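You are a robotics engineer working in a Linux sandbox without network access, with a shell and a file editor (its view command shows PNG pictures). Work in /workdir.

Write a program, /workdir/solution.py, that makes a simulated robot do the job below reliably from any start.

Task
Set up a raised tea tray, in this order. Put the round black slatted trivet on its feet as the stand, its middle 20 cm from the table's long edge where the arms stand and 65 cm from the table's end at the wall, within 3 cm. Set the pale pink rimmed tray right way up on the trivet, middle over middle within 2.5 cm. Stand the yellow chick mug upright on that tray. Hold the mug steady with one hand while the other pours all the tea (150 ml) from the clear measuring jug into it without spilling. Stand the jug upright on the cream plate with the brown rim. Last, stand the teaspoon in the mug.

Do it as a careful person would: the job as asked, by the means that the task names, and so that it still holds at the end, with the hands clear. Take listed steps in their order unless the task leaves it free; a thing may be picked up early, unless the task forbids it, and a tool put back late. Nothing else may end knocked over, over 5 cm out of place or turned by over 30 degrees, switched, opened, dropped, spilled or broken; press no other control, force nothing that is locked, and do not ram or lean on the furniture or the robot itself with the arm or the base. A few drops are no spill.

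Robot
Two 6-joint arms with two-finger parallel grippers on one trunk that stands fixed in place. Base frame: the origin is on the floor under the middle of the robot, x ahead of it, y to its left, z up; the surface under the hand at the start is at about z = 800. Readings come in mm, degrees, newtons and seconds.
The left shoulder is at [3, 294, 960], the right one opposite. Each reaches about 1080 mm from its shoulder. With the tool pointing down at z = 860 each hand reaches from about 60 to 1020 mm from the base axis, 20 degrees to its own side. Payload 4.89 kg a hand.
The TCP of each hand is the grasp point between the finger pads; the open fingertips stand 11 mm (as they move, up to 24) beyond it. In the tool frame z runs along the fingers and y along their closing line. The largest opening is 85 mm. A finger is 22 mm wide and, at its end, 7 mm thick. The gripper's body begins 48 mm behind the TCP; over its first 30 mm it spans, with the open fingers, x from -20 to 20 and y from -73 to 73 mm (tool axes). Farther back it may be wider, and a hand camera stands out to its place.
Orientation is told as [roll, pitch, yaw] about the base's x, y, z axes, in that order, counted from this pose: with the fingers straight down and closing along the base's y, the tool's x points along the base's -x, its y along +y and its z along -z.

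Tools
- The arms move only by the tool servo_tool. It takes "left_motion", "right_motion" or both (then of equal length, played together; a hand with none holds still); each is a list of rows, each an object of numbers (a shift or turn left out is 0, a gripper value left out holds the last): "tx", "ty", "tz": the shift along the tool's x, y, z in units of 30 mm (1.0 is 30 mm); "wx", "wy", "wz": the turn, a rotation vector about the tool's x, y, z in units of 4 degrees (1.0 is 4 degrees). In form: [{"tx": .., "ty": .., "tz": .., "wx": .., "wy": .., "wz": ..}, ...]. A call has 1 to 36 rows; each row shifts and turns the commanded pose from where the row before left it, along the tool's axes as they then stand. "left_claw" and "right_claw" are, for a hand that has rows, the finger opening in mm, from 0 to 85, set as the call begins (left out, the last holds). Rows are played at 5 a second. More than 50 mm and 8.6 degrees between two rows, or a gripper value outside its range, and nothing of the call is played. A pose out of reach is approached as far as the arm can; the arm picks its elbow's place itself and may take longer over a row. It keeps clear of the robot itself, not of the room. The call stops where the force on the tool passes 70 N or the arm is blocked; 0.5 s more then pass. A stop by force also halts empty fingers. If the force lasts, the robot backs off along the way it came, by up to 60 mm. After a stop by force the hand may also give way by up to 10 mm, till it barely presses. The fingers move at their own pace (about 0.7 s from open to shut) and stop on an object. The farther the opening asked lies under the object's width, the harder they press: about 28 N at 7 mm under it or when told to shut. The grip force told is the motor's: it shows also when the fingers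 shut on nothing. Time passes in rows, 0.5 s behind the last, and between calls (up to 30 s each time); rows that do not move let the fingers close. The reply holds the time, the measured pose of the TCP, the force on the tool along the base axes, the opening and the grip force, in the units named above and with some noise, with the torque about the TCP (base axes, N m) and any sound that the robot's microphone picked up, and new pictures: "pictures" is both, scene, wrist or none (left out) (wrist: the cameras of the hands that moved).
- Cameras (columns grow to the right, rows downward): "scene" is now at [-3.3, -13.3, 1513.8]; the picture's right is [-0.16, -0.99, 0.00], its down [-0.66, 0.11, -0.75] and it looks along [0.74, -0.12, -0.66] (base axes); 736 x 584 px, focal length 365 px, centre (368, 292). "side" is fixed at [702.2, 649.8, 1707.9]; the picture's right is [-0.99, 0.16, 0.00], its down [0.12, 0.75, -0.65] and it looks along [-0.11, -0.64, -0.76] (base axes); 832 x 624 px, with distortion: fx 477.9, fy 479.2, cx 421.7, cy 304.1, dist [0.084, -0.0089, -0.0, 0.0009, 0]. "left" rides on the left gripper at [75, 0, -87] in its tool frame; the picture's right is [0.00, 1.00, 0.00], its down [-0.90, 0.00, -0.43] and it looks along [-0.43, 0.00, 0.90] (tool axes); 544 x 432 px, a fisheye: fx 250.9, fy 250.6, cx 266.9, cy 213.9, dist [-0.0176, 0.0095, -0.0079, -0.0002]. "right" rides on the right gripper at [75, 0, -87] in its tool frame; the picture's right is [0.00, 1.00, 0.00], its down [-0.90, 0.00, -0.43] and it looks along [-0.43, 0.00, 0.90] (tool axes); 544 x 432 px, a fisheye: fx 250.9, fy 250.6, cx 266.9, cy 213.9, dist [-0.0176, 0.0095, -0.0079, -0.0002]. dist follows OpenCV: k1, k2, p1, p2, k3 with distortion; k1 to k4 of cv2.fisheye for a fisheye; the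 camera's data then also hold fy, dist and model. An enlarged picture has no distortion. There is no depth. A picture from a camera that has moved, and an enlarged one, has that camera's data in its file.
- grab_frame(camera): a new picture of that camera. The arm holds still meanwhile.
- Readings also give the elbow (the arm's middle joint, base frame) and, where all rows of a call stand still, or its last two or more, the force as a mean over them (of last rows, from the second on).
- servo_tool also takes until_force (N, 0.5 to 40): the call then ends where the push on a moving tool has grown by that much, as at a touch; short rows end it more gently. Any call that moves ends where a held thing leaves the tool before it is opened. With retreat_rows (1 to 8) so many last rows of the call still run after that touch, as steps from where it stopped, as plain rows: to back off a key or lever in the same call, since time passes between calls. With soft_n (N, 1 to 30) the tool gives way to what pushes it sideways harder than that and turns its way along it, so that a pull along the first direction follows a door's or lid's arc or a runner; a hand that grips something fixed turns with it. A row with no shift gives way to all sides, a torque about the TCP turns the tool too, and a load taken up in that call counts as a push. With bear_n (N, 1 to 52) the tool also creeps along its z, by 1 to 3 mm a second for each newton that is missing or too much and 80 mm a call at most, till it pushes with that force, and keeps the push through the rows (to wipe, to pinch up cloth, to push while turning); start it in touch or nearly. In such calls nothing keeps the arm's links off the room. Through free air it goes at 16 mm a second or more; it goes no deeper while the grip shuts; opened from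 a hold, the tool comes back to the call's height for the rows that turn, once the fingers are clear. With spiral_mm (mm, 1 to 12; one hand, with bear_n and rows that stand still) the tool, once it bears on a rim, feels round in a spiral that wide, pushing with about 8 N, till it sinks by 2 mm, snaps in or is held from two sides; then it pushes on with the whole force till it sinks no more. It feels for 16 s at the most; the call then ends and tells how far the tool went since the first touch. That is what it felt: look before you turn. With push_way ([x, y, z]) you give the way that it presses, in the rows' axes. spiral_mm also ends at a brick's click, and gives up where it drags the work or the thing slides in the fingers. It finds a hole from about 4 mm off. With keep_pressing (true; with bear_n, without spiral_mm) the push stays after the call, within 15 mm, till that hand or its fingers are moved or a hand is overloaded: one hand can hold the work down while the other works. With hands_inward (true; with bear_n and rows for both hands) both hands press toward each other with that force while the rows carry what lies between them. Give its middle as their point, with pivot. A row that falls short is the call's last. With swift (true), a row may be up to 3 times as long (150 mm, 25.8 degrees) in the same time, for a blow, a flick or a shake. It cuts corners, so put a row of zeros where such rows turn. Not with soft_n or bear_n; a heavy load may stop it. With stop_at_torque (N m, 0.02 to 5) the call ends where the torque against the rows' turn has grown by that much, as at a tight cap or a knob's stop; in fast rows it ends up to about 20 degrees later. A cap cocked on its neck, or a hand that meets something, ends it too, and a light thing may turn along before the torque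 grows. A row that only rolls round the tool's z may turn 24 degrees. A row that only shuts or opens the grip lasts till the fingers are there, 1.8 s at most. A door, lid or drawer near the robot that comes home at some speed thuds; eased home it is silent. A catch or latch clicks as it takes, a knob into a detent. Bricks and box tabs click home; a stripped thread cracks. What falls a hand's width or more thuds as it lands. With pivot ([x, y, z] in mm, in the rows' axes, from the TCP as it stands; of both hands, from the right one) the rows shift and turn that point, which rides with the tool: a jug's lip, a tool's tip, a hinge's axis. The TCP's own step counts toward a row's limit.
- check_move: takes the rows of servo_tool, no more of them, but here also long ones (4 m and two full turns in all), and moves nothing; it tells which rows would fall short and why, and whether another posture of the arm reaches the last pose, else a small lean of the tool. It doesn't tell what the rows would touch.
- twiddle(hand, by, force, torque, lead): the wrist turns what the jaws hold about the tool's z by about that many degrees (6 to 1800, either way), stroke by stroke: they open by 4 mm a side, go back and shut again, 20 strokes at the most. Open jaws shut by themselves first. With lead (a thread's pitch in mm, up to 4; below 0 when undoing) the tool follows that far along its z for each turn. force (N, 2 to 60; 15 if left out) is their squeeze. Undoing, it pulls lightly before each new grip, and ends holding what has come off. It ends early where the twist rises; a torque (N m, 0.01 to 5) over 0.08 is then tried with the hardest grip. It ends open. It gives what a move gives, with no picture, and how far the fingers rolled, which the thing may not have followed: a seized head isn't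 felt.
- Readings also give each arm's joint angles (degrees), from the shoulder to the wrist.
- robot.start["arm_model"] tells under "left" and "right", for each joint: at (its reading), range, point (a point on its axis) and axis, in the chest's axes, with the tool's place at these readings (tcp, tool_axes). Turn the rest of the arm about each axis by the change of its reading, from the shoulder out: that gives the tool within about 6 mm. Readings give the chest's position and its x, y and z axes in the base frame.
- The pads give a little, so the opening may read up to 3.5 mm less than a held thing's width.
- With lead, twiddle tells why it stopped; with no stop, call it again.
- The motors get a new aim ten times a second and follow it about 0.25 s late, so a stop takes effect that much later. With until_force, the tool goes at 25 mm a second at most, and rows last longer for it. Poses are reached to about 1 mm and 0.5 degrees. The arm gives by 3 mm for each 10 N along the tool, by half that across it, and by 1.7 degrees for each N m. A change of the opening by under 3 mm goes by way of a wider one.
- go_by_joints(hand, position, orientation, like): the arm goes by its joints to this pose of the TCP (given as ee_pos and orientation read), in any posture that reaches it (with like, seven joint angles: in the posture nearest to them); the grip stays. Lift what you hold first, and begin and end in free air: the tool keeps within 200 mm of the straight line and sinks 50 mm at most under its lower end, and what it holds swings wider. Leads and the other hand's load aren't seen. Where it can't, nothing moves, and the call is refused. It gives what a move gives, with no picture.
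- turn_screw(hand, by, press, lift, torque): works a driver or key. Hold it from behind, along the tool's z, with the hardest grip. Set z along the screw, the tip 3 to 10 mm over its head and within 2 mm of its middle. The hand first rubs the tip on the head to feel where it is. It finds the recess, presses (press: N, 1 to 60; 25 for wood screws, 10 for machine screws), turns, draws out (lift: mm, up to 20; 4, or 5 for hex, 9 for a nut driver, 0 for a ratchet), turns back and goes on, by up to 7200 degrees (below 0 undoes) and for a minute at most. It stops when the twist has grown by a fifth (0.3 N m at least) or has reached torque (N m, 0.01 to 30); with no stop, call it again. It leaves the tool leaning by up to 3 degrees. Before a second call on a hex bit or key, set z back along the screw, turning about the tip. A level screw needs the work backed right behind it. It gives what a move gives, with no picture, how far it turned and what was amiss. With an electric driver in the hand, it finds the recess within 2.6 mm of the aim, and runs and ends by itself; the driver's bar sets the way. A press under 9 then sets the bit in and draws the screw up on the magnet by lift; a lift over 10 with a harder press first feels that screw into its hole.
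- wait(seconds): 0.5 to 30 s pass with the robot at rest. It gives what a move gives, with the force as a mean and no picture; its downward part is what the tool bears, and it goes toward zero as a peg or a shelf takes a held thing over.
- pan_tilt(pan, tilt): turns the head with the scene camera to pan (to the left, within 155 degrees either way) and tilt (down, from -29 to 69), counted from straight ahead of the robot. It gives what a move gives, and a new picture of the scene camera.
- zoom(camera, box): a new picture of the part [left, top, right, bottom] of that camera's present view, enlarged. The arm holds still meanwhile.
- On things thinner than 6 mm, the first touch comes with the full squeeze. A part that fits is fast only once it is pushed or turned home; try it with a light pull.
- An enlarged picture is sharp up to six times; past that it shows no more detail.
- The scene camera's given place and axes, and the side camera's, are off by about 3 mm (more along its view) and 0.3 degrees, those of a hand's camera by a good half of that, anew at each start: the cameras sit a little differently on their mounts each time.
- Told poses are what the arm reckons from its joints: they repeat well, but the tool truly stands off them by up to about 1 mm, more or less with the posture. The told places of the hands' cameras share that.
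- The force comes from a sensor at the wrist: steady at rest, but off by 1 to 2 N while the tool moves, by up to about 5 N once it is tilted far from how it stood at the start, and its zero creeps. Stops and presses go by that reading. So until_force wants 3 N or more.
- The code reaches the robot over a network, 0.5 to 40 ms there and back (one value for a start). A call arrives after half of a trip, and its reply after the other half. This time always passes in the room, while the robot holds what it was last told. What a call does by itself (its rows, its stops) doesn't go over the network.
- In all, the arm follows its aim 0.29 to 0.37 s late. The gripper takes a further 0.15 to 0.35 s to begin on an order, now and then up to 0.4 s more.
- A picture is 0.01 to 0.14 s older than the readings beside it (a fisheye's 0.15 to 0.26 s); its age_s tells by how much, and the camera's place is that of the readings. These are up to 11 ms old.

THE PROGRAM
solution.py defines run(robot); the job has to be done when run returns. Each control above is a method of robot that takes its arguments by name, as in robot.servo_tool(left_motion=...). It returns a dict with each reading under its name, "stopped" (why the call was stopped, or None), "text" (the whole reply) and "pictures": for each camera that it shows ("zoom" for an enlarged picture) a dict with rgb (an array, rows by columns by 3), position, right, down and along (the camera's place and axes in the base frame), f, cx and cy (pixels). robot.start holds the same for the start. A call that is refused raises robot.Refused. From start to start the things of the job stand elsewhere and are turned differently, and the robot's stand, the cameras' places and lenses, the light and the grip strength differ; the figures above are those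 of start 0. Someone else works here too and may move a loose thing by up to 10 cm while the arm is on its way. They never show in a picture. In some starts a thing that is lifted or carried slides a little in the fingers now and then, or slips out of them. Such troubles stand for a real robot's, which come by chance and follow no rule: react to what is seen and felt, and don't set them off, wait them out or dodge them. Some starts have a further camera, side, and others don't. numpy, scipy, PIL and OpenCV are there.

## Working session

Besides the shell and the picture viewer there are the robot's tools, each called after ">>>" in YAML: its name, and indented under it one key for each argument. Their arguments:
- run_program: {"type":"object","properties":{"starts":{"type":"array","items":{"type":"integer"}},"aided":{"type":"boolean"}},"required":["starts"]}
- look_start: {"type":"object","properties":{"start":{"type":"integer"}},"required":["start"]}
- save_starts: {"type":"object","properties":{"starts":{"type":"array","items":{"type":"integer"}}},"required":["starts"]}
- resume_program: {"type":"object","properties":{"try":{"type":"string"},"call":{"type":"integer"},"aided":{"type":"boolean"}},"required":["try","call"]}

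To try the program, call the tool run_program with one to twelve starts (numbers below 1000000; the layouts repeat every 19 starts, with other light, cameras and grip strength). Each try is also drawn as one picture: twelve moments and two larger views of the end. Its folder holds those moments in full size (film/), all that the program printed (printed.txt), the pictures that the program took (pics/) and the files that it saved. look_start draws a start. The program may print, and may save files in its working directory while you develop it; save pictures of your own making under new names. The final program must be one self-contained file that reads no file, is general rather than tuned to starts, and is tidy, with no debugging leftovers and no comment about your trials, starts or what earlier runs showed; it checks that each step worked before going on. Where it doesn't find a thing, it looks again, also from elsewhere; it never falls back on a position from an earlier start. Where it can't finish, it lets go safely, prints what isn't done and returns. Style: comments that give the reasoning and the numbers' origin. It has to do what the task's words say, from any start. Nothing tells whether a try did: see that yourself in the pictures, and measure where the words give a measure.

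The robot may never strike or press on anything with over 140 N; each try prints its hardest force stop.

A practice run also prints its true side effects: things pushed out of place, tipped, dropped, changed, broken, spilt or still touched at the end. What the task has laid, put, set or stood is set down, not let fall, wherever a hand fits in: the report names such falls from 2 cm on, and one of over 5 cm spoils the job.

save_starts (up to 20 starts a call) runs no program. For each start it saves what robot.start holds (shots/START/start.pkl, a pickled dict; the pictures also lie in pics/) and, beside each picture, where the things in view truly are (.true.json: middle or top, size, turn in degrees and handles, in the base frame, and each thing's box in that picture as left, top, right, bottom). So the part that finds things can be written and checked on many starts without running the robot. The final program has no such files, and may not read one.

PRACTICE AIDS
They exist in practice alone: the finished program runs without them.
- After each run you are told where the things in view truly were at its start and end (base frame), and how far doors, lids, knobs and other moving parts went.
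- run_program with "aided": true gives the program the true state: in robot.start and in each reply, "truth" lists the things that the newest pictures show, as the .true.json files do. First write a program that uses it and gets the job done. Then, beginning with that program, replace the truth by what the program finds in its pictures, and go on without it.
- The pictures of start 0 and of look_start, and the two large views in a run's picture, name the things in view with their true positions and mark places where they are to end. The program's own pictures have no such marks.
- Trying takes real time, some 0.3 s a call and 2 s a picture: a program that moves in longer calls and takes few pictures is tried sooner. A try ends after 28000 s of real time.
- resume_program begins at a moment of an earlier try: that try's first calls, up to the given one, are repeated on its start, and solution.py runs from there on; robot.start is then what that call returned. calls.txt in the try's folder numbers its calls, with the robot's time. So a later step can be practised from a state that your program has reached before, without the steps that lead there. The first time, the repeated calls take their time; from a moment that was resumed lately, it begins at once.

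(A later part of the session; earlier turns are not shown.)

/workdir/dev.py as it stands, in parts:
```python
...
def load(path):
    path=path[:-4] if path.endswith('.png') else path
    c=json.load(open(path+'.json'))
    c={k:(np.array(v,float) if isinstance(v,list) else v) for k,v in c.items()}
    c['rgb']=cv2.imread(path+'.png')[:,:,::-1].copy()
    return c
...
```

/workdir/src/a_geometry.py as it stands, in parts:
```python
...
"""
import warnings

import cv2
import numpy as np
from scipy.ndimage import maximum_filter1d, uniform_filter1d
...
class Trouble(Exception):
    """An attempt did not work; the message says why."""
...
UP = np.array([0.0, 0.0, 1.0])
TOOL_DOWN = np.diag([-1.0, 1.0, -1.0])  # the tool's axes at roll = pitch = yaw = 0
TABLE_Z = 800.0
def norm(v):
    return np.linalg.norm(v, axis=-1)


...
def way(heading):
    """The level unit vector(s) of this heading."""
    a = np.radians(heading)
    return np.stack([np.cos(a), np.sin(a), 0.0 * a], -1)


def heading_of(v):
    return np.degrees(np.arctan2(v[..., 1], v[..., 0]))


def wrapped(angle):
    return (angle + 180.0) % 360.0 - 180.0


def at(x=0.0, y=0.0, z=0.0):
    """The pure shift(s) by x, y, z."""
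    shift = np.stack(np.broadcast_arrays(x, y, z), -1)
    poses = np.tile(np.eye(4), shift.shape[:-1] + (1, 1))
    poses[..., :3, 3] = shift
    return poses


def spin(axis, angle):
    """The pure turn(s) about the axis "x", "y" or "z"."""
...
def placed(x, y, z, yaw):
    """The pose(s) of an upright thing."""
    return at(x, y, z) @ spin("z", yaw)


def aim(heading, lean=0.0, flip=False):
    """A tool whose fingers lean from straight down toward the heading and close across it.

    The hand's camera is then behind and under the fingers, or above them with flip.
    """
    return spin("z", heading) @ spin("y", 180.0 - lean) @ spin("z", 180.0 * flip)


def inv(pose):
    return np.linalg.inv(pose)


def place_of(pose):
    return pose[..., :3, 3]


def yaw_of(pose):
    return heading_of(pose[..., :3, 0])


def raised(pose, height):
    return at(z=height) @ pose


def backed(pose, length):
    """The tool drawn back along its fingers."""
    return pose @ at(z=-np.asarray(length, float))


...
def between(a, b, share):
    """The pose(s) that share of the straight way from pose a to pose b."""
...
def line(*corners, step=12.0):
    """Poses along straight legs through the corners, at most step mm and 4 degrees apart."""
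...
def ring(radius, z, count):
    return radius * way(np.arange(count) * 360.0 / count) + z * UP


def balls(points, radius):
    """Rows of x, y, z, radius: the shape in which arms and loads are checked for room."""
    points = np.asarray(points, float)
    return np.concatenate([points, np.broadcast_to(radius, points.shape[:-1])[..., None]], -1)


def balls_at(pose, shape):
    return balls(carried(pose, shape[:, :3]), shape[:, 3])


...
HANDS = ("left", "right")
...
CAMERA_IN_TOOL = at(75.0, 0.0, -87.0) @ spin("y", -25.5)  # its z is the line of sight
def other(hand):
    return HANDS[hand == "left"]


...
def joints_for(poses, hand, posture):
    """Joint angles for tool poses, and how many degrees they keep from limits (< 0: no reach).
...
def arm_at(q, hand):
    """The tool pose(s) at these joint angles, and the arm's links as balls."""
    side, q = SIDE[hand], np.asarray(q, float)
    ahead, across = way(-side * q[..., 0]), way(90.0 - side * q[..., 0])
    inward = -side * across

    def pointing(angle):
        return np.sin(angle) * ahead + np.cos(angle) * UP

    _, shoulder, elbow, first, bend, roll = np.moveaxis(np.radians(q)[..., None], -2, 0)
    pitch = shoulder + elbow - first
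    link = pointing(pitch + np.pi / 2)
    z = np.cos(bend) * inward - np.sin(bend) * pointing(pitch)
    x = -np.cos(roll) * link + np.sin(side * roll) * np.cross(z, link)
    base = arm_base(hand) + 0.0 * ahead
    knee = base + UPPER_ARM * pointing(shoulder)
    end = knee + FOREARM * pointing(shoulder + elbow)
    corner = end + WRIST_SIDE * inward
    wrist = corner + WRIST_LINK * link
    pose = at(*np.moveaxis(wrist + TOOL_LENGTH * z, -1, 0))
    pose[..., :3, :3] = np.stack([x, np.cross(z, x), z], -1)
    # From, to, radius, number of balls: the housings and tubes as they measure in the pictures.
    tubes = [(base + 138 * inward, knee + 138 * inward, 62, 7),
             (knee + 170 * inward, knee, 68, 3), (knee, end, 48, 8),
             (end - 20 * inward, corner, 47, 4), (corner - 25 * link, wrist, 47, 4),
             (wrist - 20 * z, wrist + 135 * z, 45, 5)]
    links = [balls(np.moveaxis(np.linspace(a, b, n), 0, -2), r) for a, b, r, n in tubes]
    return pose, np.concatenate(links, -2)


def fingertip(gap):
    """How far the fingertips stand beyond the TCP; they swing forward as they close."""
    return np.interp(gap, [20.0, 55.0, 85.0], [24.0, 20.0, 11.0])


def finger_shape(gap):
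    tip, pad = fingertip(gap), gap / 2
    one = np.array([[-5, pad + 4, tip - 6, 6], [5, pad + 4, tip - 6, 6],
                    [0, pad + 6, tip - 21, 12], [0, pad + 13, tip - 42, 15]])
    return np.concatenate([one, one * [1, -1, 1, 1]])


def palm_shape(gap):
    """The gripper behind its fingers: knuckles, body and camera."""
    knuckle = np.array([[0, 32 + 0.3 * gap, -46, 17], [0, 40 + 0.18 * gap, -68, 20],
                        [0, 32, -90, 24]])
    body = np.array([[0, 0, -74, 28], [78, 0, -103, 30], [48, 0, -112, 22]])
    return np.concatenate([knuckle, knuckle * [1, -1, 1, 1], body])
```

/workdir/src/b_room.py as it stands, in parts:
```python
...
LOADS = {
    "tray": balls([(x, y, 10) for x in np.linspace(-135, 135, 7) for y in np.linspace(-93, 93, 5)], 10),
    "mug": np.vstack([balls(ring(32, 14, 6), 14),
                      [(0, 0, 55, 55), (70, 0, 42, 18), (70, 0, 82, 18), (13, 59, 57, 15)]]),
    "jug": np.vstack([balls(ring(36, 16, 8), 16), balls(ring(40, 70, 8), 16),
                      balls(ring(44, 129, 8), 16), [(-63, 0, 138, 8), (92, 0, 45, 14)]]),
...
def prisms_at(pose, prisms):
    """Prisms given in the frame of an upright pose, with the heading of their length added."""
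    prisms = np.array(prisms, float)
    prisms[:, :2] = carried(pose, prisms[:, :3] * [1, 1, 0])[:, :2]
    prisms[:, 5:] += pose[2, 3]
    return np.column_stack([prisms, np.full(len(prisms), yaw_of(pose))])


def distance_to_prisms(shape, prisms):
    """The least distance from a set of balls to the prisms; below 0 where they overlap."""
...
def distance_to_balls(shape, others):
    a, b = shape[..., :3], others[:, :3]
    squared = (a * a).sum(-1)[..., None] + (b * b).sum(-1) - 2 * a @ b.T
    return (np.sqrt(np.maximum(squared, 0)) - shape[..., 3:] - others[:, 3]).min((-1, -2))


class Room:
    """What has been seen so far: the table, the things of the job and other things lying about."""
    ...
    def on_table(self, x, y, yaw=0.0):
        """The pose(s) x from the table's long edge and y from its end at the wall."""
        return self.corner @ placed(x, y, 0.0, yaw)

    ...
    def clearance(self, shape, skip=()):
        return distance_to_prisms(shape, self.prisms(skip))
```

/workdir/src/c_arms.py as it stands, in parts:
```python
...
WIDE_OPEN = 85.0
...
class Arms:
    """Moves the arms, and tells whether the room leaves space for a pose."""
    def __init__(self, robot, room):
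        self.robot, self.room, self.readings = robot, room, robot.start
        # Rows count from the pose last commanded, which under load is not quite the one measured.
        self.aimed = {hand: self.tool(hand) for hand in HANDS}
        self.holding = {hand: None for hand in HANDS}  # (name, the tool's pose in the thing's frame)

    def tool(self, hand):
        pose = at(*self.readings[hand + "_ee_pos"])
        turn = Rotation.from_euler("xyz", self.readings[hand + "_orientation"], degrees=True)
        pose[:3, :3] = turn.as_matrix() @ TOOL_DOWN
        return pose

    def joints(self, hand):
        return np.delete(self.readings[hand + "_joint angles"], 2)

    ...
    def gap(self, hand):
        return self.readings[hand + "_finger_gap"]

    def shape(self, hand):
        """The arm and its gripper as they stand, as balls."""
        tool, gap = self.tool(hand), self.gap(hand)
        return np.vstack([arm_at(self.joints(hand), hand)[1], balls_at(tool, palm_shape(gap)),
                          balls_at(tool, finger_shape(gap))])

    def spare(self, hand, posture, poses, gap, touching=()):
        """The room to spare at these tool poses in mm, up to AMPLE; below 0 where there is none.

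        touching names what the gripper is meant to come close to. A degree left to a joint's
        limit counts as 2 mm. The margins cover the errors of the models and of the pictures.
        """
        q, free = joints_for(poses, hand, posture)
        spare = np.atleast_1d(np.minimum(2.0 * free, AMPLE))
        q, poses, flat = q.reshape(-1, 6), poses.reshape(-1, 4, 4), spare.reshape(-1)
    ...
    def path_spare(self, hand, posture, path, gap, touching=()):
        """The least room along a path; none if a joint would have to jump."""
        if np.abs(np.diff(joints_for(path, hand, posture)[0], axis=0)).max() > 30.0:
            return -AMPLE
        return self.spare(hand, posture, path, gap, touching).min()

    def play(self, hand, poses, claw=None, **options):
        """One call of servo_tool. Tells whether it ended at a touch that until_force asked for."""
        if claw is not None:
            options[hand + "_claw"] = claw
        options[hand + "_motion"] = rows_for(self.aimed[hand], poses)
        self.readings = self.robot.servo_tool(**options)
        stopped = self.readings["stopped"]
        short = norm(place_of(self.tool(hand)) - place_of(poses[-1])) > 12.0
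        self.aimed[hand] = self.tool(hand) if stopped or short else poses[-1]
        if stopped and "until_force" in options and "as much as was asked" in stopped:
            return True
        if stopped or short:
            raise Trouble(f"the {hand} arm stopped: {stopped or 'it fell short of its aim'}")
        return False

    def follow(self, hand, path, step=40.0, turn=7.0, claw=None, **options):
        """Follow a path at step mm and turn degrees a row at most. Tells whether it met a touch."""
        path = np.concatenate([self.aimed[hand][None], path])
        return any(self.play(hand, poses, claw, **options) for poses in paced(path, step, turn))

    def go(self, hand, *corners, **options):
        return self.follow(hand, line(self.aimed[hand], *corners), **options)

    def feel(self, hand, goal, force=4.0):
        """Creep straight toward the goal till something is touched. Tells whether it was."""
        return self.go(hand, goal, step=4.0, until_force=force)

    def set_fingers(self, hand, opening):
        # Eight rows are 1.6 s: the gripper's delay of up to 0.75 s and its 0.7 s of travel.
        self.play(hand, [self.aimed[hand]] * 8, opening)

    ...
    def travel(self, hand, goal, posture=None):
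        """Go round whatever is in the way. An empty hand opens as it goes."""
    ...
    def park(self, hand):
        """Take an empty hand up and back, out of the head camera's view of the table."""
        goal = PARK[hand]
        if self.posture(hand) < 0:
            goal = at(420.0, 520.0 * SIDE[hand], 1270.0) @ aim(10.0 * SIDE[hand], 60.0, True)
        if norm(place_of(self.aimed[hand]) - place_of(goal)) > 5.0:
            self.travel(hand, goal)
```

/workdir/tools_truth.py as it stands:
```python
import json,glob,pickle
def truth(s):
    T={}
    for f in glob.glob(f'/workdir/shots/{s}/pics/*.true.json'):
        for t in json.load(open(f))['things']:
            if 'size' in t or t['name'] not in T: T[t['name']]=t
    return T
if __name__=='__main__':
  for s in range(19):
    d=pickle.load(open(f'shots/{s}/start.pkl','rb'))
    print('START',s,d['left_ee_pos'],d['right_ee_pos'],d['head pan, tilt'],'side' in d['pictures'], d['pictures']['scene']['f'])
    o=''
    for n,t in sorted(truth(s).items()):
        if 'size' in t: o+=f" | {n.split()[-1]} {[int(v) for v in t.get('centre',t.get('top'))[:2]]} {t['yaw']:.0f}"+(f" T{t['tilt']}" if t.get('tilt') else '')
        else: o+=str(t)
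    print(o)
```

```bash
cd /workdir/src && cat > e_plans.py <<'EOF'


# ------------------------------------------------------------------------------------ planning

APPROACH = 70.0  # the last straight stretch along the fingers, onto a thing and off it again
CARRY_HEIGHTS = np.array([22.0, 36.0, 50.0, 65.0, 80.0, 110.0, 150.0])  # the lowest that is free is used

# Ways to take a thing: the tool's poses in the thing's frame, how little each is liked, the opening
# to come with, and the least and the most that the gap may read once the fingers have it.
Grasps = namedtuple("Grasps", "poses costs opening gaps")
Grip = namedtuple("Grip", "hand posture pose opening gaps")


def grid(*axes):
    return [axis.ravel() for axis in np.meshgrid(*[np.asarray(a, float) for a in axes], indexing="ij")]


def rim_pinch(angle, radius, height, flare, lean, flip):
    """One finger on either side of a wall that flares outward, the pads' middle at that height."""
    return placed(0, 0, 0, angle) @ at(radius, 0, height) @ spin("y", flare) @ aim(90.0, lean, flip) @ at(z=-12.0)


def tray_grasps():
    """The middle of a long side, where the tray's weight has the shortest lever."""
    angle, lean, flip = grid((90, -90), np.arange(-30, 31, 10), (0, 1))
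    # The lowest corner of a pad stays 7 mm over the table, clear of the tray's floor too.
    height = 7.0 + 12.0 * np.cos(np.radians(lean)) + 11.0 * np.abs(np.sin(np.radians(lean)))
    return Grasps(rim_pinch(angle, TRAY_HALF_WIDTH - 2.5, height, 15.0, lean, flip), 2.0 * np.abs(lean), 22.0, (1.0, 9.0))


def mug_grasps():
    """The rim, away from the handle: the body is wider than the gripper opens."""
    angle, lean, flip = grid(np.arange(45, 316, 15), np.arange(-40, 41, 10), (0, 1))
    return Grasps(rim_pinch(angle, MUG_RIM - 3.0, MUG_HEIGHT - 12.0, 0.0, lean, flip), 0.6 * np.abs(lean), 36.0, (2.0, 14.0))


def jug_rim_grasps():
    """The rim between handle and spout; good for moving the jug, though not for pouring."""
    angle, lean, flip = grid(np.r_[45:136:15, 225:316:15], np.arange(-40, 41, 10), (0, 1))
    return Grasps(rim_pinch(angle, JUG_RIM - 2.0, JUG_HEIGHT - 15.0, 4.0, lean, flip), 0.6 * np.abs(lean), 36.0, (1.0, 12.0))


def jug_hook_grasps():
    """From the side, one finger through the handle just under its top, as a hand holds a jug.

    The pads lie flat on the handle's 10 mm thick leg, 96 mm from the jug's axis.
    """
    heading, lean = grid((-90, 90), (90, 75))
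    return Grasps(at(96.0, 0.0, 104.0) @ aim(heading, lean, True) @ at(z=-2.0), 90.0 - lean, 36.0, (6.0, 14.0))


def mug_handle_grasps():
    """Across the outermost part of the handle, from the side and above, leaving the mouth free."""
    lean, flip = grid((50, 60), (0, 1))
    return Grasps(at(82.0, 0.0, 72.0) @ aim(180.0, lean, flip), lean - 50.0, 45.0, (8.0, 24.0))


def spoon_grasps(leans):
    """Across the handle 25 mm behind the middle, where it arches off the table.

    A pad's lowest corner is on the table. A lean above 0 points the fingers toward the bowl.
    """
    lean, flip = grid(leans, (0, 1))
    corner = at(-11.0 * np.sign(lean) * (1 - 2 * flip), 0.0, -fingertip(0.0))
    return Grasps(at(-25.0, 0.0, 0.5) @ aim(0.0, lean, flip) @ corner, 0.0 * lean, 28.0, (2.0, 13.0))


def pour_path(mug, heading):
    """The jug's poses from upright beside the mug to empty, its spout toward the heading.

    Tea 23 mm deep reaches the lip at a tilt of about 68 degrees and is gone by 90. So by 62 the
    lip is in its place, 20 mm over the rim and 12 mm short of the axis to allow for the stream's
    throw. Before that it is further back and higher, to keep the jug off the mug and the tray.
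    """
    tilt = np.arange(0.0, 106.0)
    early = np.clip(1.0 - tilt / 62.0, 0.0, 1.0)
    lip = at(-12.0 - 78.0 * early, 0.0, MUG_HEIGHT + 20.0 + 62.0 * np.sqrt(early * (2.0 - early)))
    return placed(*place_of(mug), heading) @ lip @ spin("y", tilt) @ placed(-JUG_LIP, 0.0, -JUG_HEIGHT, 180.0)


class Planner:
    """Chooses among the ways to look at, take and carry a thing."""

    def __init__(self, arms, room):
        self.arms, self.room = arms, room

    def effort(self, hand, posture, poses):
        """How far the joints have to go; changing the posture counts as a long way."""
        apart = np.abs(joints_for(poses, hand, posture)[0] - self.arms.joints(hand)).max(-1)
        return 0.1 * apart + 20.0 * (posture != self.arms.posture(hand))

    def viewpoints(self, hand, point, distance):
        """Tool poses whose camera looks down on the point, the best first."""
        tilt, heading, roll = grid((0, 12, 24, 36, 48), np.arange(0, 360, 30), np.arange(0, 360, 30))
        sight = at(*point) @ spin("z", heading) @ spin("y", 180.0 - tilt) @ spin("z", roll)
        # The point shows 10 degrees off the picture's middle, on the side away from the fingers.
        poses = sight @ at(z=-distance) @ spin("y", -10.0) @ inv(CAMERA_IN_TOOL)
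        posture = self.arms.posture(hand)
        spare = self.arms.spare(hand, posture, poses, WIDE_OPEN)
        costs = np.where(spare > 5.0, tilt - 0.5 * spare + self.effort(hand, posture, poses), np.inf)
        return [(costs[i], hand, poses[i]) for i in np.argsort(costs) if np.isfinite(costs[i])]

    def room_to_grip(self, hand, posture, tools, opening, touching):
        """The room to spare for coming to these tool poses along the fingers, or leaving them."""
        return np.minimum(self.arms.spare(hand, posture, tools, opening, touching),
                          self.arms.spare(hand, posture, backed(tools, APPROACH), WIDE_OPEN, touching))

    def grips(self, name, grasps, arms):
        """The grips that reach the thing where it is, with their costs, the best first."""
        found, tools = [], self.room.things[name] @ grasps.poses
        for hand, posture in arms:
            spare = self.room_to_grip(hand, posture, tools, grasps.opening, (name, "table"))
            costs = grasps.costs - 2.0 * spare + self.effort(hand, posture, tools)
            found += [(costs[i], Grip(hand, posture, grasps.poses[i], grasps.opening, grasps.gaps))
                      for i in np.flatnonzero(spare >= 0)]
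        return sorted(found, key=lambda option: option[0])

    def carry_path(self, name, grip, start, end):
        """The tool's path that takes an upright thing low over the table to the end pose, or None."""
        leg = (place_of(end) - place_of(start)) * [1, 1, 0]
        turn = wrapped(yaw_of(end) - yaw_of(start))
        clear = 30.0 if name == "tray" else 15.0  # a tray held by its rim sags on the far side
        for bow, turn in [(b, t) for b in (0, 70, -70, 150, -150) for t in (turn, turn - 360.0 * np.sign(turn))]:
            share = np.linspace(0, 1, int(max((norm(leg) + 2 * abs(bow)) / 12.0, abs(turn) / 4.0)) + 2)
            spots = place_of(start) + np.outer(share, leg) + np.outer(bow * np.sin(np.pi * share), way(heading_of(leg) + 90))
            level = placed(spots[:, 0], spots[:, 1], TABLE_Z, yaw_of(start) + turn * share)
            layers = raised(level[:, None], CARRY_HEIGHTS)
            q, free = joints_for(layers @ grip.pose, grip.hand, grip.posture)
            if free.max(1).min() < 0 or np.abs(np.diff(q[:, 2], axis=0)).max() > 30.0:
                continue
            room = self.room.clearance(balls_at(layers, LOADS[name]), (name,))
            needed = np.minimum(clear, room[[0, -1]].max(1).min() - 1.0)  # it may stand close by the wall
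            fits = (room >= needed) & (self.arms.spare(grip.hand, grip.posture, layers @ grip.pose, grip.gaps[1], (name,)) >= 0)
            if not fits.any(1).all():
                continue
            height = uniform_filter1d(maximum_filter1d(CARRY_HEIGHTS[fits.argmax(1)], 7), 7)
            level = raised(level, height)
            path = np.concatenate([line(start, level[0]), level, line(level[-1], end)]) @ grip.pose
            if self.arms.path_spare(grip.hand, grip.posture, path, grip.gaps[1], (name, "table")) >= 0:
                return path
        return None

    def transfer(self, name, grips, start, targets, costs):
        """The best of the grips with the best of the target poses that it can be carried to, or None."""
        options = []
        for cost, grip in grips[:80]:
            tools = targets @ grip.pose
            spare = self.room_to_grip(grip.hand, grip.posture, tools, grip.opening, (name, "table"))
            q = joints_for(np.concatenate([tools, [start @ grip.pose]]), grip.hand, grip.posture)[0]
            total = cost + costs - 2.0 * spare + 0.1 * np.abs(q[:-1] - q[-1]).max(-1)
            options += [(total[i], grip, targets[i]) for i in np.argsort(np.where(spare >= 0, total, np.inf))[:12]
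                        if spare[i] >= 0]
        for _, grip, target in sorted(options, key=lambda option: option[0])[:60]:
            if self.carry_path(name, grip, start, raised(target, 12.0)) is not None:
                return grip, target
        return None

    def free_spots(self, name):
        """Upright poses on the bare table around a thing, to set it down in and take it anew."""
        here = self.room.things[name]
        dx, dy, yaw = grid(np.arange(-240, 121, 60), np.arange(-240, 421, 60), np.arange(0, 360, 30))
        spots = placed(here[0, 3] + dx, here[1, 3] + dy, TABLE_Z, yaw)
        depth = place_of(inv(self.room.corner) @ spots)[:, 0]
        room = self.room.clearance(balls_at(spots, LOADS[name]), (name, "table"))
        good = (room > 30.0) & (depth > 100.0)
        costs = 0.1 * np.hypot(dx, dy) + 0.1 * np.abs(wrapped(yaw - yaw_of(here))) - 0.3 * np.minimum(room, 100.0)
        return spots[good], costs[good]
EOF
cat > f_job.py <<'EOF'


# ------------------------------------------------------------------------------------ the job

TRIVET_PLACE = (200.0, 650.0)  # from the table's long edge and from its end at the wall
HANDLE_HEADING = -100.0  # the mug's handle points at the right arm, away from the pouring hand
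POINTING_DOWN = [("right", 1), ("left", 1)]  # arms and postures for a grip from above
POURING_ARM = [("left", -1)]
# How high the top of each thing is, and from how far a hand's camera has all of it in view.
VIEWS = {"trivet": (TRIVET_HEIGHT, 280.0), "tray": (TRAY_HEIGHT, 320.0), "mug": (MUG_HEIGHT, 200.0),
         "jug": (JUG_HEIGHT, 220.0), "plate": (PLATE_HEIGHT, 280.0), "spoon": (10.0, 230.0)}


def level_distance(a, b):
    return norm((place_of(a) - place_of(b))[..., :2])


class Job:
    def __init__(self, robot):
        self.room = Room()
        self.things = self.room.things
        self.arms = Arms(robot, self.room)
        self.plan = Planner(self.arms, self.room)
        self.eyes = Eyes(robot, self.arms, self.room)
        self.gripping = {hand: None for hand in HANDS}  # the grip that a hand has made or is making
        self.poured = self.spoon_put_in = False

    # -- looking

    def clear_view(self):
        for hand in HANDS:
            if not self.gripping[hand]:
                self.arms.park(hand)

    def survey(self):
        self.clear_view()
        self.eyes.find_table()
        for name in VIEWS:
            self.eyes.search(name)

    def inspect(self, name, hands):
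        """Measure a thing from above with a hand's camera. Returns the hand that looked."""
        for attempt in range(3):
            if attempt or name not in self.things:
                self.clear_view()
                if not self.eyes.search(name):
                    continue
            top, distance = VIEWS[name]
            point = place_of(self.things[name]) + top * UP
            views = sorted((view for hand in hands if not self.gripping[hand]
                            for view in self.plan.viewpoints(hand, point, distance + 30.0 * attempt)[:1]),
                           key=lambda view: view[0])
            for _, hand, pose in views[:1]:
                self.arms.travel(hand, pose)
                if self.eyes.measure(hand, name):
                    return hand
        raise Trouble(f"the {name} was not found")

    def confirm(self, hand, name):
        """A last look before touching a thing: someone may have moved it meanwhile."""
        planned = self.things[name]
        if not self.eyes.measure(hand, name, close=True):
            raise Trouble(f"the {name} is no longer where it was")
        if level_distance(planned, self.things[name]) > 15.0:
            raise Trouble(f"the {name} has been moved")

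    # -- taking and putting

    def close_on(self, name, grip):
        """Bring the fingers round a thing and close them on it."""
        arms, hand = self.arms, grip.hand
        arms.travel(hand, backed(self.things[name] @ grip.pose, APPROACH), grip.posture)
        self.confirm(hand, name)
        goal = self.things[name] @ grip.pose
        self.gripping[hand] = grip
        arms.play(hand, between(arms.aimed[hand], backed(goal, APPROACH), np.arange(1, 7) / 6), grip.opening)
        if name == "spoon":  # its handle is so low that the fingers have to feel for the table
            arms.go(hand, raised(goal, 45.0), raised(goal, 25.0), step=12.0)
            arms.feel(hand, raised(goal, -6.0), 3.0)
            arms.go(hand, raised(arms.aimed[hand], 0.5))
        else:
            arms.go(hand, backed(goal, 40.0), step=12.0)
            arms.feel(hand, goal, 6.0)
        if norm(place_of(arms.tool(hand)) - place_of(goal)) > 6.0:
            raise Trouble(f"the fingers met something on their way to the {name}")
        arms.set_fingers(hand, 0.0)
        self.check_grip(hand, name)

    def check_grip(self, hand, name):
        least, most = self.gripping[hand].gaps
        if not least <= self.arms.gap(hand) <= most:
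            raise Trouble(f"the {name} is not between the fingers (gap {self.arms.gap(hand):.1f} mm)")

    def take(self, name, grip):
        self.close_on(name, grip)
        self.arms.holding[grip.hand] = (name, grip.pose)

    def held_pose(self, hand):
        return self.arms.aimed[hand] @ inv(self.arms.holding[hand][1])

    def carry(self, hand, end):
        name = self.arms.holding[hand][0]
        path = self.plan.carry_path(name, self.gripping[hand], self.held_pose(hand), end)
        if path is None:
            raise Trouble(f"there is no free way for the {name}")
        self.arms.follow(hand, path, step=20.0, turn=5.0)
        self.check_grip(hand, name)

    def set_down(self, hand, target):
        """Carry the held thing to the target, lower it till it stands, and let go."""
        name, grasp = self.arms.holding[hand]
        self.carry(hand, raised(target, 12.0))
        if not self.arms.feel(hand, raised(target @ grasp, -10.0)):
            raise Trouble(f"nothing bears the {name} where it should stand")
        self.things[name] = target
        self.let_go(hand)

    def let_go(self, hand):
        arms = self.arms
        arms.set_fingers(hand, self.gripping[hand].opening)
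        arms.holding[hand] = None
        arms.go(hand, backed(arms.aimed[hand], APPROACH), step=15.0)
        self.gripping[hand] = None

    def move(self, name, grasps, targets, costs):
        """Take a thing from above and set it down in one of the target poses. Returns the hand."""
        plan = self.plan.transfer(name, self.plan.grips(name, grasps, POINTING_DOWN), self.things[name], targets, costs)
        if plan is None:
            raise Trouble(f"no grip takes the {name} to its place")
        grip, target = plan
        self.arms.park(other(grip.hand))
        self.take(name, grip)
        self.set_down(grip.hand, target)
        return grip.hand

    def move_to_hand(self, name, grasps, wanted, arms):
        """Shift and turn a thing on the table so that one of the wanted grasps reaches it."""
        spots, costs = self.plan.free_spots(name)
        spare = np.max([self.plan.room_to_grip(hand, posture, spots[:, None] @ wanted.poses, wanted.opening,
                                               (name, "table")).max(1) for hand, posture in arms], 0)
        # A spot that is not good enough yet is a way station, the nearer to the robot the better.
        costs = costs + np.where(spare > 15.0, -3.0 * spare, 200.0 + spots[:, 0, 3] - self.things[name][0, 3])
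        best = np.argsort(costs)[:250]
        self.move(name, grasps, spots[best], costs[best])

    def recover(self):
        """After trouble: stand whatever is still held on the table, let go, and take the hands away."""
        for hand in sorted(HANDS, key=lambda h: not self.arms.holding[h]):
            if self.arms.holding[hand]:
                self.put_aside(hand)
            if self.gripping[hand]:
                self.let_go(hand)
        self.clear_view()

    def put_aside(self, hand):
        name, grip = self.arms.holding[hand][0], self.gripping[hand]
        if self.arms.gap(hand) < grip.gaps[0]:  # it is gone already, and has to be looked for
            self.things.pop(name)
            return
        now = self.held_pose(hand)
        upright = placed(*place_of(now), yaw_of(now))
        self.arms.go(hand, upright @ grip.pose, step=10.0, turn=3.0)
        self.set_down(hand, self.things[name])

    # -- the steps; each tells whether it is done, or else works toward that

    def trivet_step(self):
        """The trivet is too flat to grip: two open fingers at its edge slide it, and centre it too."""
        goal = self.room.on_table(*TRIVET_PLACE)
        self.inspect("trivet", ["left"] if self.things.get("trivet", goal)[1, 3] > -150.0 else ["right"])
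        if level_distance(self.things["trivet"], goal) < 6.0:
            return True
        self.push_trivet(goal)
        return False

    def push_trivet(self, goal):
        arms, here = self.arms, self.things["trivet"]
        course = heading_of(place_of(goal) - place_of(here))
        # With the fingers 85 apart and 22 wide, the TCP is 90.3 from the middle when both touch.
        # The pair may stand a little askew of the course, and lean, to get by things and to reach.
        askew, lean, flip = grid((0, -15, 15), (0, 15), (0, 1))
        behind = spin("z", course + askew) @ at(-90.3, 0.0, 15.0 + 0.15 * lean) @ aim(0.0, lean, flip)
        options = []
        for hand, posture in POINTING_DOWN:
            for tool, cost in zip(behind, np.abs(askew) + 2.0 * lean):
                start = at(*(place_of(here) - 15.0 * way(course))) @ tool
                path = line(raised(start, APPROACH), start, at(*place_of(goal)) @ tool)
                spare = arms.path_spare(hand, posture, path, WIDE_OPEN, ("trivet", "table"))
                if spare >= 0:
                    options.append((cost - 2.0 * spare + self.plan.effort(hand, posture, start), hand, tool))
        if not options:
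            raise Trouble("no hand gets behind the trivet")
        _, hand, tool = min(options, key=lambda option: option[0])
        arms.park(other(hand))
        arms.travel(hand, raised(at(*(place_of(here) - 15.0 * way(course))) @ tool, APPROACH), 1)
        self.confirm(hand, "trivet")
        start = at(*(place_of(self.things["trivet"]) - 15.0 * way(course))) @ tool
        arms.go(hand, raised(start, 30.0), step=12.0)
        blocked = arms.feel(hand, start, 5.0)
        if not blocked:
            # Sliding it takes about 3 N; far more means that it has run into something.
            blocked = arms.go(hand, at(*place_of(goal)) @ tool, step=5.0, until_force=15.0)
            self.things["trivet"] = at(*(place_of(arms.aimed[hand]) - place_of(tool))[:2], TABLE_Z)
        away = at(*(-10.0 * way(course))) @ arms.aimed[hand]
        arms.go(hand, away, raised(away, APPROACH), step=15.0)
        if blocked:
            raise Trouble("the hand at the trivet met something")

    def tray_step(self):
        self.inspect("tray", ["right"])
        trivet = self.things["trivet"]
        if level_distance(self.things["tray"], trivet) < 10.0:
            return True
        yaw = yaw_of(self.room.corner) + np.array([90.0, -90.0])[:, None] + [0.0, -15.0, 15.0]
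        yaw = yaw.ravel()
        targets = placed(trivet[0, 3], trivet[1, 3], TABLE_Z + TRIVET_HEIGHT, yaw)
        self.move("tray", tray_grasps(), targets, np.abs(wrapped(yaw - yaw_of(self.things["tray"]))))
        return False

    def mug_step(self):
        self.inspect("mug", ["right"])
        middle = raised(self.things["tray"], TRAY_FLOOR)
        mug = self.things["mug"]
        if level_distance(mug, middle) < 25.0 and abs(wrapped(yaw_of(mug) - HANDLE_HEADING)) < 40.0:
            return True
        # If the wrist can't turn the handle all the way, it is turned further on the tray.
        off = np.arange(-180.0, 180.0, 15.0)
        costs = 0.5 * np.abs(off) + 150.0 * (np.abs(off) > 25.0)
        self.move("mug", mug_grasps(), placed(*place_of(middle), HANDLE_HEADING + off), costs)
        return False

    def plan_pour(self):
        """The grip on the mug, the grip on the jug and the jug's poses while pouring, or None."""
        arms, mug, jug = self.arms, self.things["mug"], self.things["jug"]
        for _, hold in self.plan.grips("mug", mug_handle_grasps(), [("right", 1)])[:2]:
            with arms.imagined(hold.hand, hold.posture, mug @ hold.pose, hold.opening):
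                for _, hook in self.plan.grips("jug", jug_hook_grasps(), POURING_ARM):
                    paths = [pour_path(mug, heading) for heading in np.arange(0.0, 360.0, 15.0)]
                    spare = [min(arms.path_spare(hook.hand, hook.posture, path[::3] @ hook.pose, hook.gaps[1], ("jug",)),
                                 distance_to_balls(balls_at(path[::3], LOADS["jug"]), arms.shape(hold.hand)).min() - 15.0,
                                 self.room.clearance(balls_at(path[::3], LOADS["jug"]), ("jug", "mug")).min() - 5.0)
                             for path in paths]
                    costs = [0.1 * abs(wrapped(yaw_of(path[0]) - yaw_of(jug))) + 0.05 * level_distance(path[0], jug) - 3.0 * room
                             for path, room in zip(paths, spare)]
                    for i in np.argsort(costs):
                        if spare[i] >= 0 and self.plan.carry_path("jug", hook, jug, paths[i][0]) is not None:
                            return hold, hook, paths[i]
        return None

    def pour_step(self):
        if self.poured:
            return True
        arms = self.arms
        self.inspect("plate", ["left"])
        looker = self.inspect("jug", HANDS)
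        self.clear_view()
        plan = self.plan_pour()
        if plan is None:
            self.move_to_hand("jug", jug_rim_grasps(), jug_hook_grasps(), POURING_ARM)
            return False
        hold, hook, path = plan
        self.close_on("mug", hold)
        self.take("jug", hook)
        path = pour_path(self.things["mug"], yaw_of(path[0]) + 180.0)
        self.carry(hook.hand, path[0])
        path = path @ hook.pose
        arms.follow(hook.hand, path[:63], step=15.0, turn=3.0)
        self.check_grip(hold.hand, "mug")
        arms.follow(hook.hand, path[63:], turn=0.7)  # slowly, for a thin stream
        arms.play(hook.hand, [path[-1]] * 15)  # three seconds for the last drops
        arms.follow(hook.hand, path[::-1], step=15.0, turn=3.0)
        self.poured = True
        return True

    def jug_step(self):
        hand = POURING_ARM[0][0]
        targets = lambda: placed(*(place_of(self.things["plate"]) + PLATE_FLOOR * UP), np.arange(0.0, 360.0, 15.0))
        if self.arms.holding[hand]:
            plan = self.plan.transfer("jug", [(0.0, self.gripping[hand])], self.held_pose(hand), targets(), 0.0)
            if plan is None:
                raise Trouble("the jug can't be carried to the plate as it is held")
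            self.set_down(hand, plan[1])
            self.let_go(other(hand))
            self.arms.park(other(hand))
            return False
        self.inspect("jug", HANDS)
        if level_distance(self.things["jug"], self.things["plate"]) < 15.0:
            return True
        self.inspect("plate", ["left"])
        self.move("jug", jug_rim_grasps(), targets(), 0.0)
        return False

    def spoon_step(self):
        if self.spoon_put_in:
            return True
        arms = self.arms
        self.clear_view()
        self.inspect("mug", ["right"])
        self.inspect("spoon", ["right"])
        steep = spoon_grasps((30, 40, 50))
        # Bowl down and 12 degrees off the vertical, with the fingers coming in over the middle.
        heading = np.arange(0.0, 360.0, 15.0)
        floor = place_of(self.things["mug"]) + MUG_FLOOR * UP
        targets = placed(*floor, heading) @ at(10.0) @ spin("y", 78.0) @ at(-SPOON_HALF_LENGTH, 0.0, -8.0)
        options = []
        for cost, grip in self.plan.grips("spoon", steep, POINTING_DOWN):
            tools = targets @ grip.pose
            spare = np.min([arms.spare(grip.hand, grip.posture, raised(tools, height), grip.opening, ("mug",))
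                            for height in (0.0, MUG_HEIGHT + 25.0)], 0)
            q = joints_for(np.concatenate([tools, [self.things["spoon"] @ grip.pose]]), grip.hand, grip.posture)[0]
            costs = cost - 2.0 * spare + 0.1 * np.abs(q[:-1] - q[-1]).max(-1)
            options += [(costs[i], grip, tools[i]) for i in np.flatnonzero(spare >= 0)]
        if not options:
            self.move_to_hand("spoon", spoon_grasps(np.arange(-40, 41, 20)), steep, POINTING_DOWN[:1])
            return False
        _, grip, goal = min(options, key=lambda option: option[0])
        hand = grip.hand
        arms.park(other(hand))
        self.take("spoon", grip)
        arms.go(hand, raised(arms.aimed[hand], 40.0), step=12.0)
        self.check_grip(hand, "spoon")
        arms.travel(hand, raised(goal, MUG_HEIGHT + 25.0))
        self.check_grip(hand, "spoon")
        arms.feel(hand, raised(goal, -8.0), 3.0)
        self.let_go(hand)
        self.things.pop("spoon")
        self.spoon_put_in = True
        return False


def run(robot):
    job = Job(robot)
    steps = [("put the trivet in its place", job.trivet_step), ("set the tray on the trivet", job.tray_step),
             ("stand the mug on the tray", job.mug_step), ("pour the tea into the mug", job.pour_step),
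             ("stand the jug on the plate", job.jug_step), ("stand the spoon in the mug", job.spoon_step)]
    job.survey()
    for words, step in steps:
        for attempt in range(5):
            try:
                if step():
                    break
            except (Trouble, robot.Refused) as trouble:
                print(f"Trying to {words}: {trouble}.")
                job.recover()
        else:
            print("Not done:", words)
            break
    job.clear_view()
EOF
python3 - <<'EOF'
s=open('a_geometry.py').read()
s=s.replace("import warnings\n","import warnings\nfrom collections import namedtuple\nfrom contextlib import contextmanager\n",1)
open('a_geometry.py','w').write(s)
s=open('c_arms.py').read()
s=s.replace('''        self.holding = {hand: None for hand in HANDS}  # (name, the tool's pose in the thing's frame)
''','''        self.holding = {hand: None for hand in HANDS}  # (name, the tool's pose in the thing's frame)
        self.supposed = {}
''')
s=s.replace('''        """The arm and its gripper as they stand, as balls."""
        tool, gap = self.tool(hand), self.gap(hand)
        return np.vstack([arm_at(self.joints(hand), hand)[1], balls_at(tool, palm_shape(gap)),
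                          balls_at(tool, finger_shape(gap))])
''','''        """The arm and its gripper as they stand, as balls."""
        q, tool, gap = self.supposed.get(hand) or (self.joints(hand), self.tool(hand), self.gap(hand))
        return np.vstack([arm_at(q, hand)[1], balls_at(tool, palm_shape(gap)), balls_at(tool, finger_shape(gap))])

    @contextmanager
    def imagined(self, hand, posture, tool, gap):
        """Plan for the other arm as if this one stood at that tool pose."""
        self.supposed[hand] = (joints_for(tool, hand, posture)[0], tool, gap)
        try:
            yield
        finally:
            del self.supposed[hand]
''')
open('c_arms.py','w').write(s)
EOF
```

```text
(no output)
```

```bash
cd /workdir && cat > build.py <<'EOF'
import sys,glob
def build(parts,out):
    open(out,'w').write(''.join(open('/workdir/src/'+p).read() for p in parts))
if __name__=='__main__':
    mode=sys.argv[1]
    base=['a_geometry.py','b_room.py','c_arms.py']
    rest=['e_plans.py','f_job.py']
    if mode=='stub': build(base+['x_stub_eyes.py']+rest+['z_dev.py'],'/workdir/solution.py')
    if mode=='dev': build(base+['d_vision.py']+rest+['z_dev.py'],'/workdir/solution.py')
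    if mode=='final': build(base+['d_vision.py']+rest,'/workdir/solution.py')
    if mode=='lib': build(base+['d_vision.py']+rest,'/workdir/lib.py')
    if mode=='fake': build(base+rest,'/workdir/fakelib.py')
EOF
cat > truthpose.py <<'EOF'
import numpy as np
NAMES={'trivet':'trivet','tray':'small tray','mug':'chick mug','jug':'measuring jug','plate':'side plate','spoon':'teaspoon'}
def way(h): return np.array([np.cos(np.radians(h)),np.sin(np.radians(h)),0.])
def xyzyaw(name,t):
    c=np.array(t['centre'],float);y=t['yaw'];c[2]=t['foot_top_z'][0]
    if name=='mug': c=c-10*way(y)-15*way(y-90);y-=77.4
    if name=='jug': c=c-15.5*way(y)
    return (*c,y)
def corner(t): return t['top'][0]-310,t['top'][1]-764
EOF
cat > fake.py <<'EOF'
"""kinematic stand-in for the robot, to try the planner on many layouts"""
import sys,pickle,time,os
os.environ['OMP_NUM_THREADS']='1';os.environ['OPENBLAS_NUM_THREADS']='1'
import fakelib as L
from fakelib import *
from tools_truth import truth
import truthpose as tp
class Fake:
    class Refused(Exception): pass
    def __init__(s,start):
        s.start={k:v for k,v in start.items() if k!='pictures'};s.r=dict(s.start);s.T={};s.post={h:1 for h in HANDS};s.t=0;s.calls=0
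        for h in HANDS:
            s.T[h]=at(*s.r[h+'_ee_pos']);s.T[h][:3,:3]=Rotation.from_euler('xyz',s.r[h+'_orientation'],degrees=True).as_matrix()@TOOL_DOWN
    def reply(s,stopped=None):
        s.r=dict(s.r);s.calls+=1
        for h in HANDS:
            s.r[h+'_ee_pos']=place_of(s.T[h]).tolist();s.r[h+'_orientation']=Rotation.from_matrix(s.T[h][:3,:3]@TOOL_DOWN).as_euler('xyz',degrees=True).tolist()
            s.r[h+'_joint angles']=np.insert(joints_for(s.T[h],h,s.post[h])[0],2,0).tolist()
        s.r['stopped']=stopped;s.r['clock']=s.t;return s.r
    def servo_tool(s,**k):
        for h in HANDS:
            if h+'_motion' in k:
                rows=k[h+'_motion'];assert 1<=len(rows)<=36,len(rows)
                for r in rows:
                    D=at(r['tx']*30,r['ty']*30,r['tz']*30);w=np.array([r['wx'],r['wy'],r['wz']])*4
                    assert norm(place_of(D))<=50 and norm(w)<=8.6
                    D[:3,:3]=Rotation.from_rotvec(w,degrees=True).as_matrix();s.T[h]=s.T[h]@D
                    if joints_for(s.T[h],h,s.post[h])[1]<-6: print('   !!! out of reach',h,joints_for(s.T[h],h,s.post[h]))
                s.t+=len(rows)/5+.5
                if h+'_claw' in k:
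                    c=k[h+'_claw'];s.r[h+'_finger_gap']=c if c>0 else np.mean(s.job.gripping[h].gaps)
        if 'until_force' in k and s.job.arms.holding[h]:
            s.T[h]=raised(s.T[h],9);return s.reply('as much as was asked')
        return s.reply()
    def go_by_joints(s,hand,position,orientation,like):
        s.T[hand]=at(*position);s.T[hand][:3,:3]=Rotation.from_euler('xyz',orientation,degrees=True).as_matrix()@TOOL_DOWN;s.post[hand]=np.sign(like[5]);s.t+=3
        return s.reply()
class Eyes:
    def __init__(s,robot,arms,room): s.room=room;s.robot=robot
    def find_table(s): s.room.corner=at(*s.robot.corner,800.)
    def search(s,name):
        if name not in s.room.things: s.room.things[name]=s.robot.things[name]
        return True
    def measure(s,hand,name,close=False): return True
    def __getattr__(s,n): return lambda *a,**k: True
L.Eyes=Eyes
def layout(s,jitter=None):
    T=truth(s%19);c=tp.corner(T['back table'])
    th={n:placed(*tp.xyzyaw(n,T[m])) for n,m in tp.NAMES.items()}
    if s>=19:
        rng=np.random.default_rng(s);room=Room();room.corner=at(*c,800.);room.things=th
        for n in th:
            for k in range(100):
                d=rng.uniform(0,90)*way(rng.uniform(0,360));P=at(*d)@th[n]@spin('z',rng.uniform(0,360) if n!='tray' else rng.uniform(-8,8))
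                shape=LOADS.get(n,balls(ring(75,10,16),15))
                if room.clearance(balls_at(P,shape),(n,'table'))>15 and P[0,3]>c[0]+70 and (n=='trivet' or distance_to_prisms(balls_at(P,shape),prisms_at(at(c[0]+200,c[1]+650,800.),[(0,0,0,0,90,0,20)] if n=='tray' else [(0,0,102,145,0,0,40)]))>10): th[n]=P;break
    return c,th
def play(s,verbose=True):
    r=Fake(pickle.load(open(f'shots/{s%19}/start.pkl','rb')));r.corner,r.things=layout(s)
    log=[]
    init=L.Job.__init__
    class J(Job):
        def __init__(j,robot): init(j,robot);robot.job=j
        def close_on(j,name,grip):
            T=j.things[name]@grip.pose
            log.append(f"{name}:{grip.hand[0]}{int(np.degrees(np.arccos(-T[2,2])))}");Job.close_on(j,name,grip)
    old=L.Job;L.Job=J;t=time.process_time()
    try: L.run(r)
    finally: L.Job=old
    print(s,f'robot {r.t:.0f}s calls {r.calls} cpu {time.process_time()-t:.1f}',' '.join(log),flush=True)
if __name__=='__main__':
    for s in range(int(sys.argv[1]),int(sys.argv[2])): play(s)
EOF
python3 build.py fake && timeout 550 python3 fake.py 0 19
```

```text
Trying to pour the tea into the mug: nothing bears the jug where it should stand.Traceback (most recent call last):
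  File "/workdir/fakelib.py", line 1051, in run
    if step():
       ~~~~^^
  File "/workdir/fakelib.py", line 970, in pour_step
    self.move_to_hand("jug", jug_rim_grasps(), jug_hook_grasps(), POURING_ARM)
    ~~~~~~~~~~~~~~~~~^^^^^^^^^^^^^^^^^^^^^^^^^^^^^^^^^^^^^^^^^^^^^^^^^^^^^^^^^
  File "/workdir/fakelib.py", line 855, in move_to_hand
    self.move(name, grasps, spots[best], costs[best])
    ~~~~~~~~~^^^^^^^^^^^^^^^^^^^^^^^^^^^^^^^^^^^^^^^^
  File "/workdir/fakelib.py", line 844, in move
    self.set_down(grip.hand, target)
    ~~~~~~~~~~~~~^^^^^^^^^^^^^^^^^^^
  File "/workdir/fakelib.py", line 825, in set_down
    raise Trouble(f"nothing bears the {name} where it should stand")
fakelib.Trouble: nothing bears the jug where it should stand

During handling of the above exception, another exception occurred:

Traceback (most recent call last):
  File "/workdir/fake.py", line 72, in <module>
    for s in range(int(sys.argv[1]),int(sys.argv[2])): play(s)
                                                       ~~~~^^^
  File "/workdir/fake.py", line 68, in play
    try: L.run(r)
         ~~~~~^^^
  File "/workdir/fakelib.py", line 1055, in run
    job.recover()
    ~~~~~~~~~~~^^
  File "/workdir/fakelib.py", line 861, in recover
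    self.put_aside(hand)
    ~~~~~~~~~~~~~~^^^^^^
  File "/workdir/fakelib.py", line 874, in put_aside
    self.set_down(hand, self.things[name])
    ~~~~~~~~~~~~~^^^^^^^^^^^^^^^^^^^^^^^^^
  File "/workdir/fakelib.py", line 825, in set_down
    raise Trouble(f"nothing bears the {name} where it should stand")
fakelib.Trouble: nothing bears the jug where it should stand
```

```bash
cd /workdir && python3 - <<'EOF'
s=open('fake.py').read()
s=s.replace("        if 'until_force' in k and s.job.arms.holding[h]:","        h='left' if 'left_motion' in k else 'right'\n        if 'until_force' in k and s.job.arms.holding[h]:")
open('fake.py','w').write(s)
EOF
wc -l src/*.py; timeout 550 python3 fake.py 0 19 2>&1 | tail -60
```

```text
  248 src/a_geometry.py
  100 src/b_room.py
  196 src/c_arms.py
  167 src/e_plans.py
  348 src/f_job.py
 1059 total
9 robot 244s calls 79 cpu 1.5 tray:l17 mug:r10 mug:r50 jug:l74 spoon:r40
   !!! out of reach left (array([-66.40640684, -21.30128533,  97.21950962, -68.47840842,
       -46.63291985, -40.97811422]), np.float64(-7.4784084167263245))
   !!! out of reach left (array([-73.07543131, -25.46625404,  99.76644542, -70.51171476,
       -40.47173022, -46.14385655]), np.float64(-9.511714756912681))
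   !!! out of reach left (array([-76.20032453, -27.40091837, 100.95637568, -71.49284241,
       -37.59148649, -48.58475547]), np.float64(-10.49284240975669))
10 robot 321s calls 105 cpu 3.6 tray:l14 mug:r29 jug:l20 mug:r50 jug:l74 spoon:r19 spoon:r29
   !!! out of reach left (array([-72.54261048, -24.57861194,  99.41380938, -69.96292915,
       -40.12526051, -46.28785575]), np.float64(-8.962929148649067))
   !!! out of reach left (array([-76.20032453, -27.40091837, 100.95637568, -71.49284241,
       -37.59148649, -48.58475547]), np.float64(-10.492842409753194))
11 robot 314s calls 106 cpu 4.0 tray:l33 mug:r19 jug:l4 mug:r50 jug:l90 spoon:r0 spoon:r29
   !!! out of reach left (array([-64.92308712, -18.47384977,  94.9098207 , -67.93167092,
       -45.33423347, -41.34621925]), np.float64(-6.93167092465103))
   !!! out of reach left (array([-72.52965886, -24.50229419,  98.99136871, -70.32368478,
       -40.11123643, -46.21969412]), np.float64(-9.32368477573624))
   !!! out of reach left (array([-76.20032453, -27.40091837, 100.95637568, -71.49284241,
       -37.59148649, -48.58475547]), np.float64(-10.492842409754644))
12 robot 317s calls 105 cpu 3.1 tray:l14 mug:r30 jug:l10 mug:r50 jug:l90 spoon:r19 spoon:r29
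   !!! out of reach left (array([-65.06876403, -18.70128761,  95.61191607, -67.42958687,
       -45.26565124, -41.52042713]), np.float64(-6.429586874629194))
   !!! out of reach left (array([-72.53239462, -24.54083272,  99.1975283 , -70.14509974,
       -40.11967654, -46.24840835]), np.float64(-9.145099742642742))
   !!! out of reach left (array([-76.20032453, -27.40091837, 100.95637568, -71.49284241,
       -37.59148649, -48.58475547]), np.float64(-10.492842409753962))
13 robot 276s calls 92 cpu 2.9 tray:l17 mug:r10 jug:l4 mug:r50 jug:l90 spoon:r40
   !!! out of reach left (array([-66.04991054, -20.77784673,  96.95929177, -68.17113969,
       -47.12494448, -40.6953464 ]), np.float64(-7.171139688187509))
   !!! out of reach left (array([-72.97411833, -25.30544453,  99.68787819, -70.42127697,
       -40.61741377, -46.06540618]), np.float64(-9.421276971366296))
   !!! out of reach left (array([-76.20032453, -27.40091837, 100.95637568, -71.49284241,
       -37.59148649, -48.58475547]), np.float64(-10.492842409757088))
14 robot 318s calls 106 cpu 3.5 tray:l24 mug:r0 jug:r20 mug:r50 jug:l74 spoon:r19 spoon:r40
   !!! out of reach left (array([-72.57949292, -24.68140345,  99.51933175, -69.95972536,
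       -40.09822386, -46.30540735]), np.float64(-8.959725359662059))
   !!! out of reach left (array([-76.20032453, -27.40091837, 100.95637568, -71.49284241,
       -37.59148649, -48.58475547]), np.float64(-10.49284240975669))
15 robot 318s calls 105 cpu 4.2 tray:l24 mug:r30 jug:l4 mug:r50 jug:l90 spoon:r0 spoon:r29
   !!! out of reach left (array([-66.01921018, -20.77671863,  96.95106536, -68.17619827,
       -47.1420798 , -40.67150611]), np.float64(-7.176198269684392))
   !!! out of reach left (array([-72.96484299, -25.30546342,  99.68546359, -70.42288063,
       -40.62240082, -46.05810629]), np.float64(-9.42288062599772))
   !!! out of reach left (array([-76.20032453, -27.40091837, 100.95637568, -71.49284241,
       -37.59148649, -48.58475547]), np.float64(-10.492842409756719))
16 robot 333s calls 107 cpu 3.2 tray:l14 mug:r40 jug:r10 mug:r50 jug:l74 spoon:r19 spoon:r29
   !!! out of reach left (array([-65.71900255, -17.2878515 ,  93.20577033, -68.44739108,
       -44.84488405, -42.00328859]), np.float64(-7.447391082068748))
   !!! out of reach left (array([-72.42731955, -23.76053217,  98.16569448, -70.39509326,
       -40.20232272, -46.21383081]), np.float64(-9.39509326146009))
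   !!! out of reach left (array([-76.20032453, -27.40091837, 100.95637568, -71.49284241,
       -37.59148649, -48.58475547]), np.float64(-10.49284240975669))
17 robot 286s calls 93 cpu 3.2 tray:l24 mug:r10 jug:l10 mug:r50 jug:l90 spoon:r50
   !!! out of reach left (array([-65.02472736, -19.03415664,  95.59386702, -67.82987096,
       -45.25499773, -41.38725036]), np.float64(-6.829870955358558))
   !!! out of reach left (array([-72.60624064, -24.71755709,  99.23453667, -70.30416811,
       -40.05567907, -46.26036402]), np.float64(-9.30416810927386))
   !!! out of reach left (array([-76.20032453, -27.40091837, 100.95637568, -71.49284241,
       -37.59148649, -48.58475547]), np.float64(-10.492842409755838))
18 robot 320s calls 104 cpu 3.1 tray:r14 mug:r0 jug:r30 mug:r50 jug:l90 spoon:r19 spoon:r50
```

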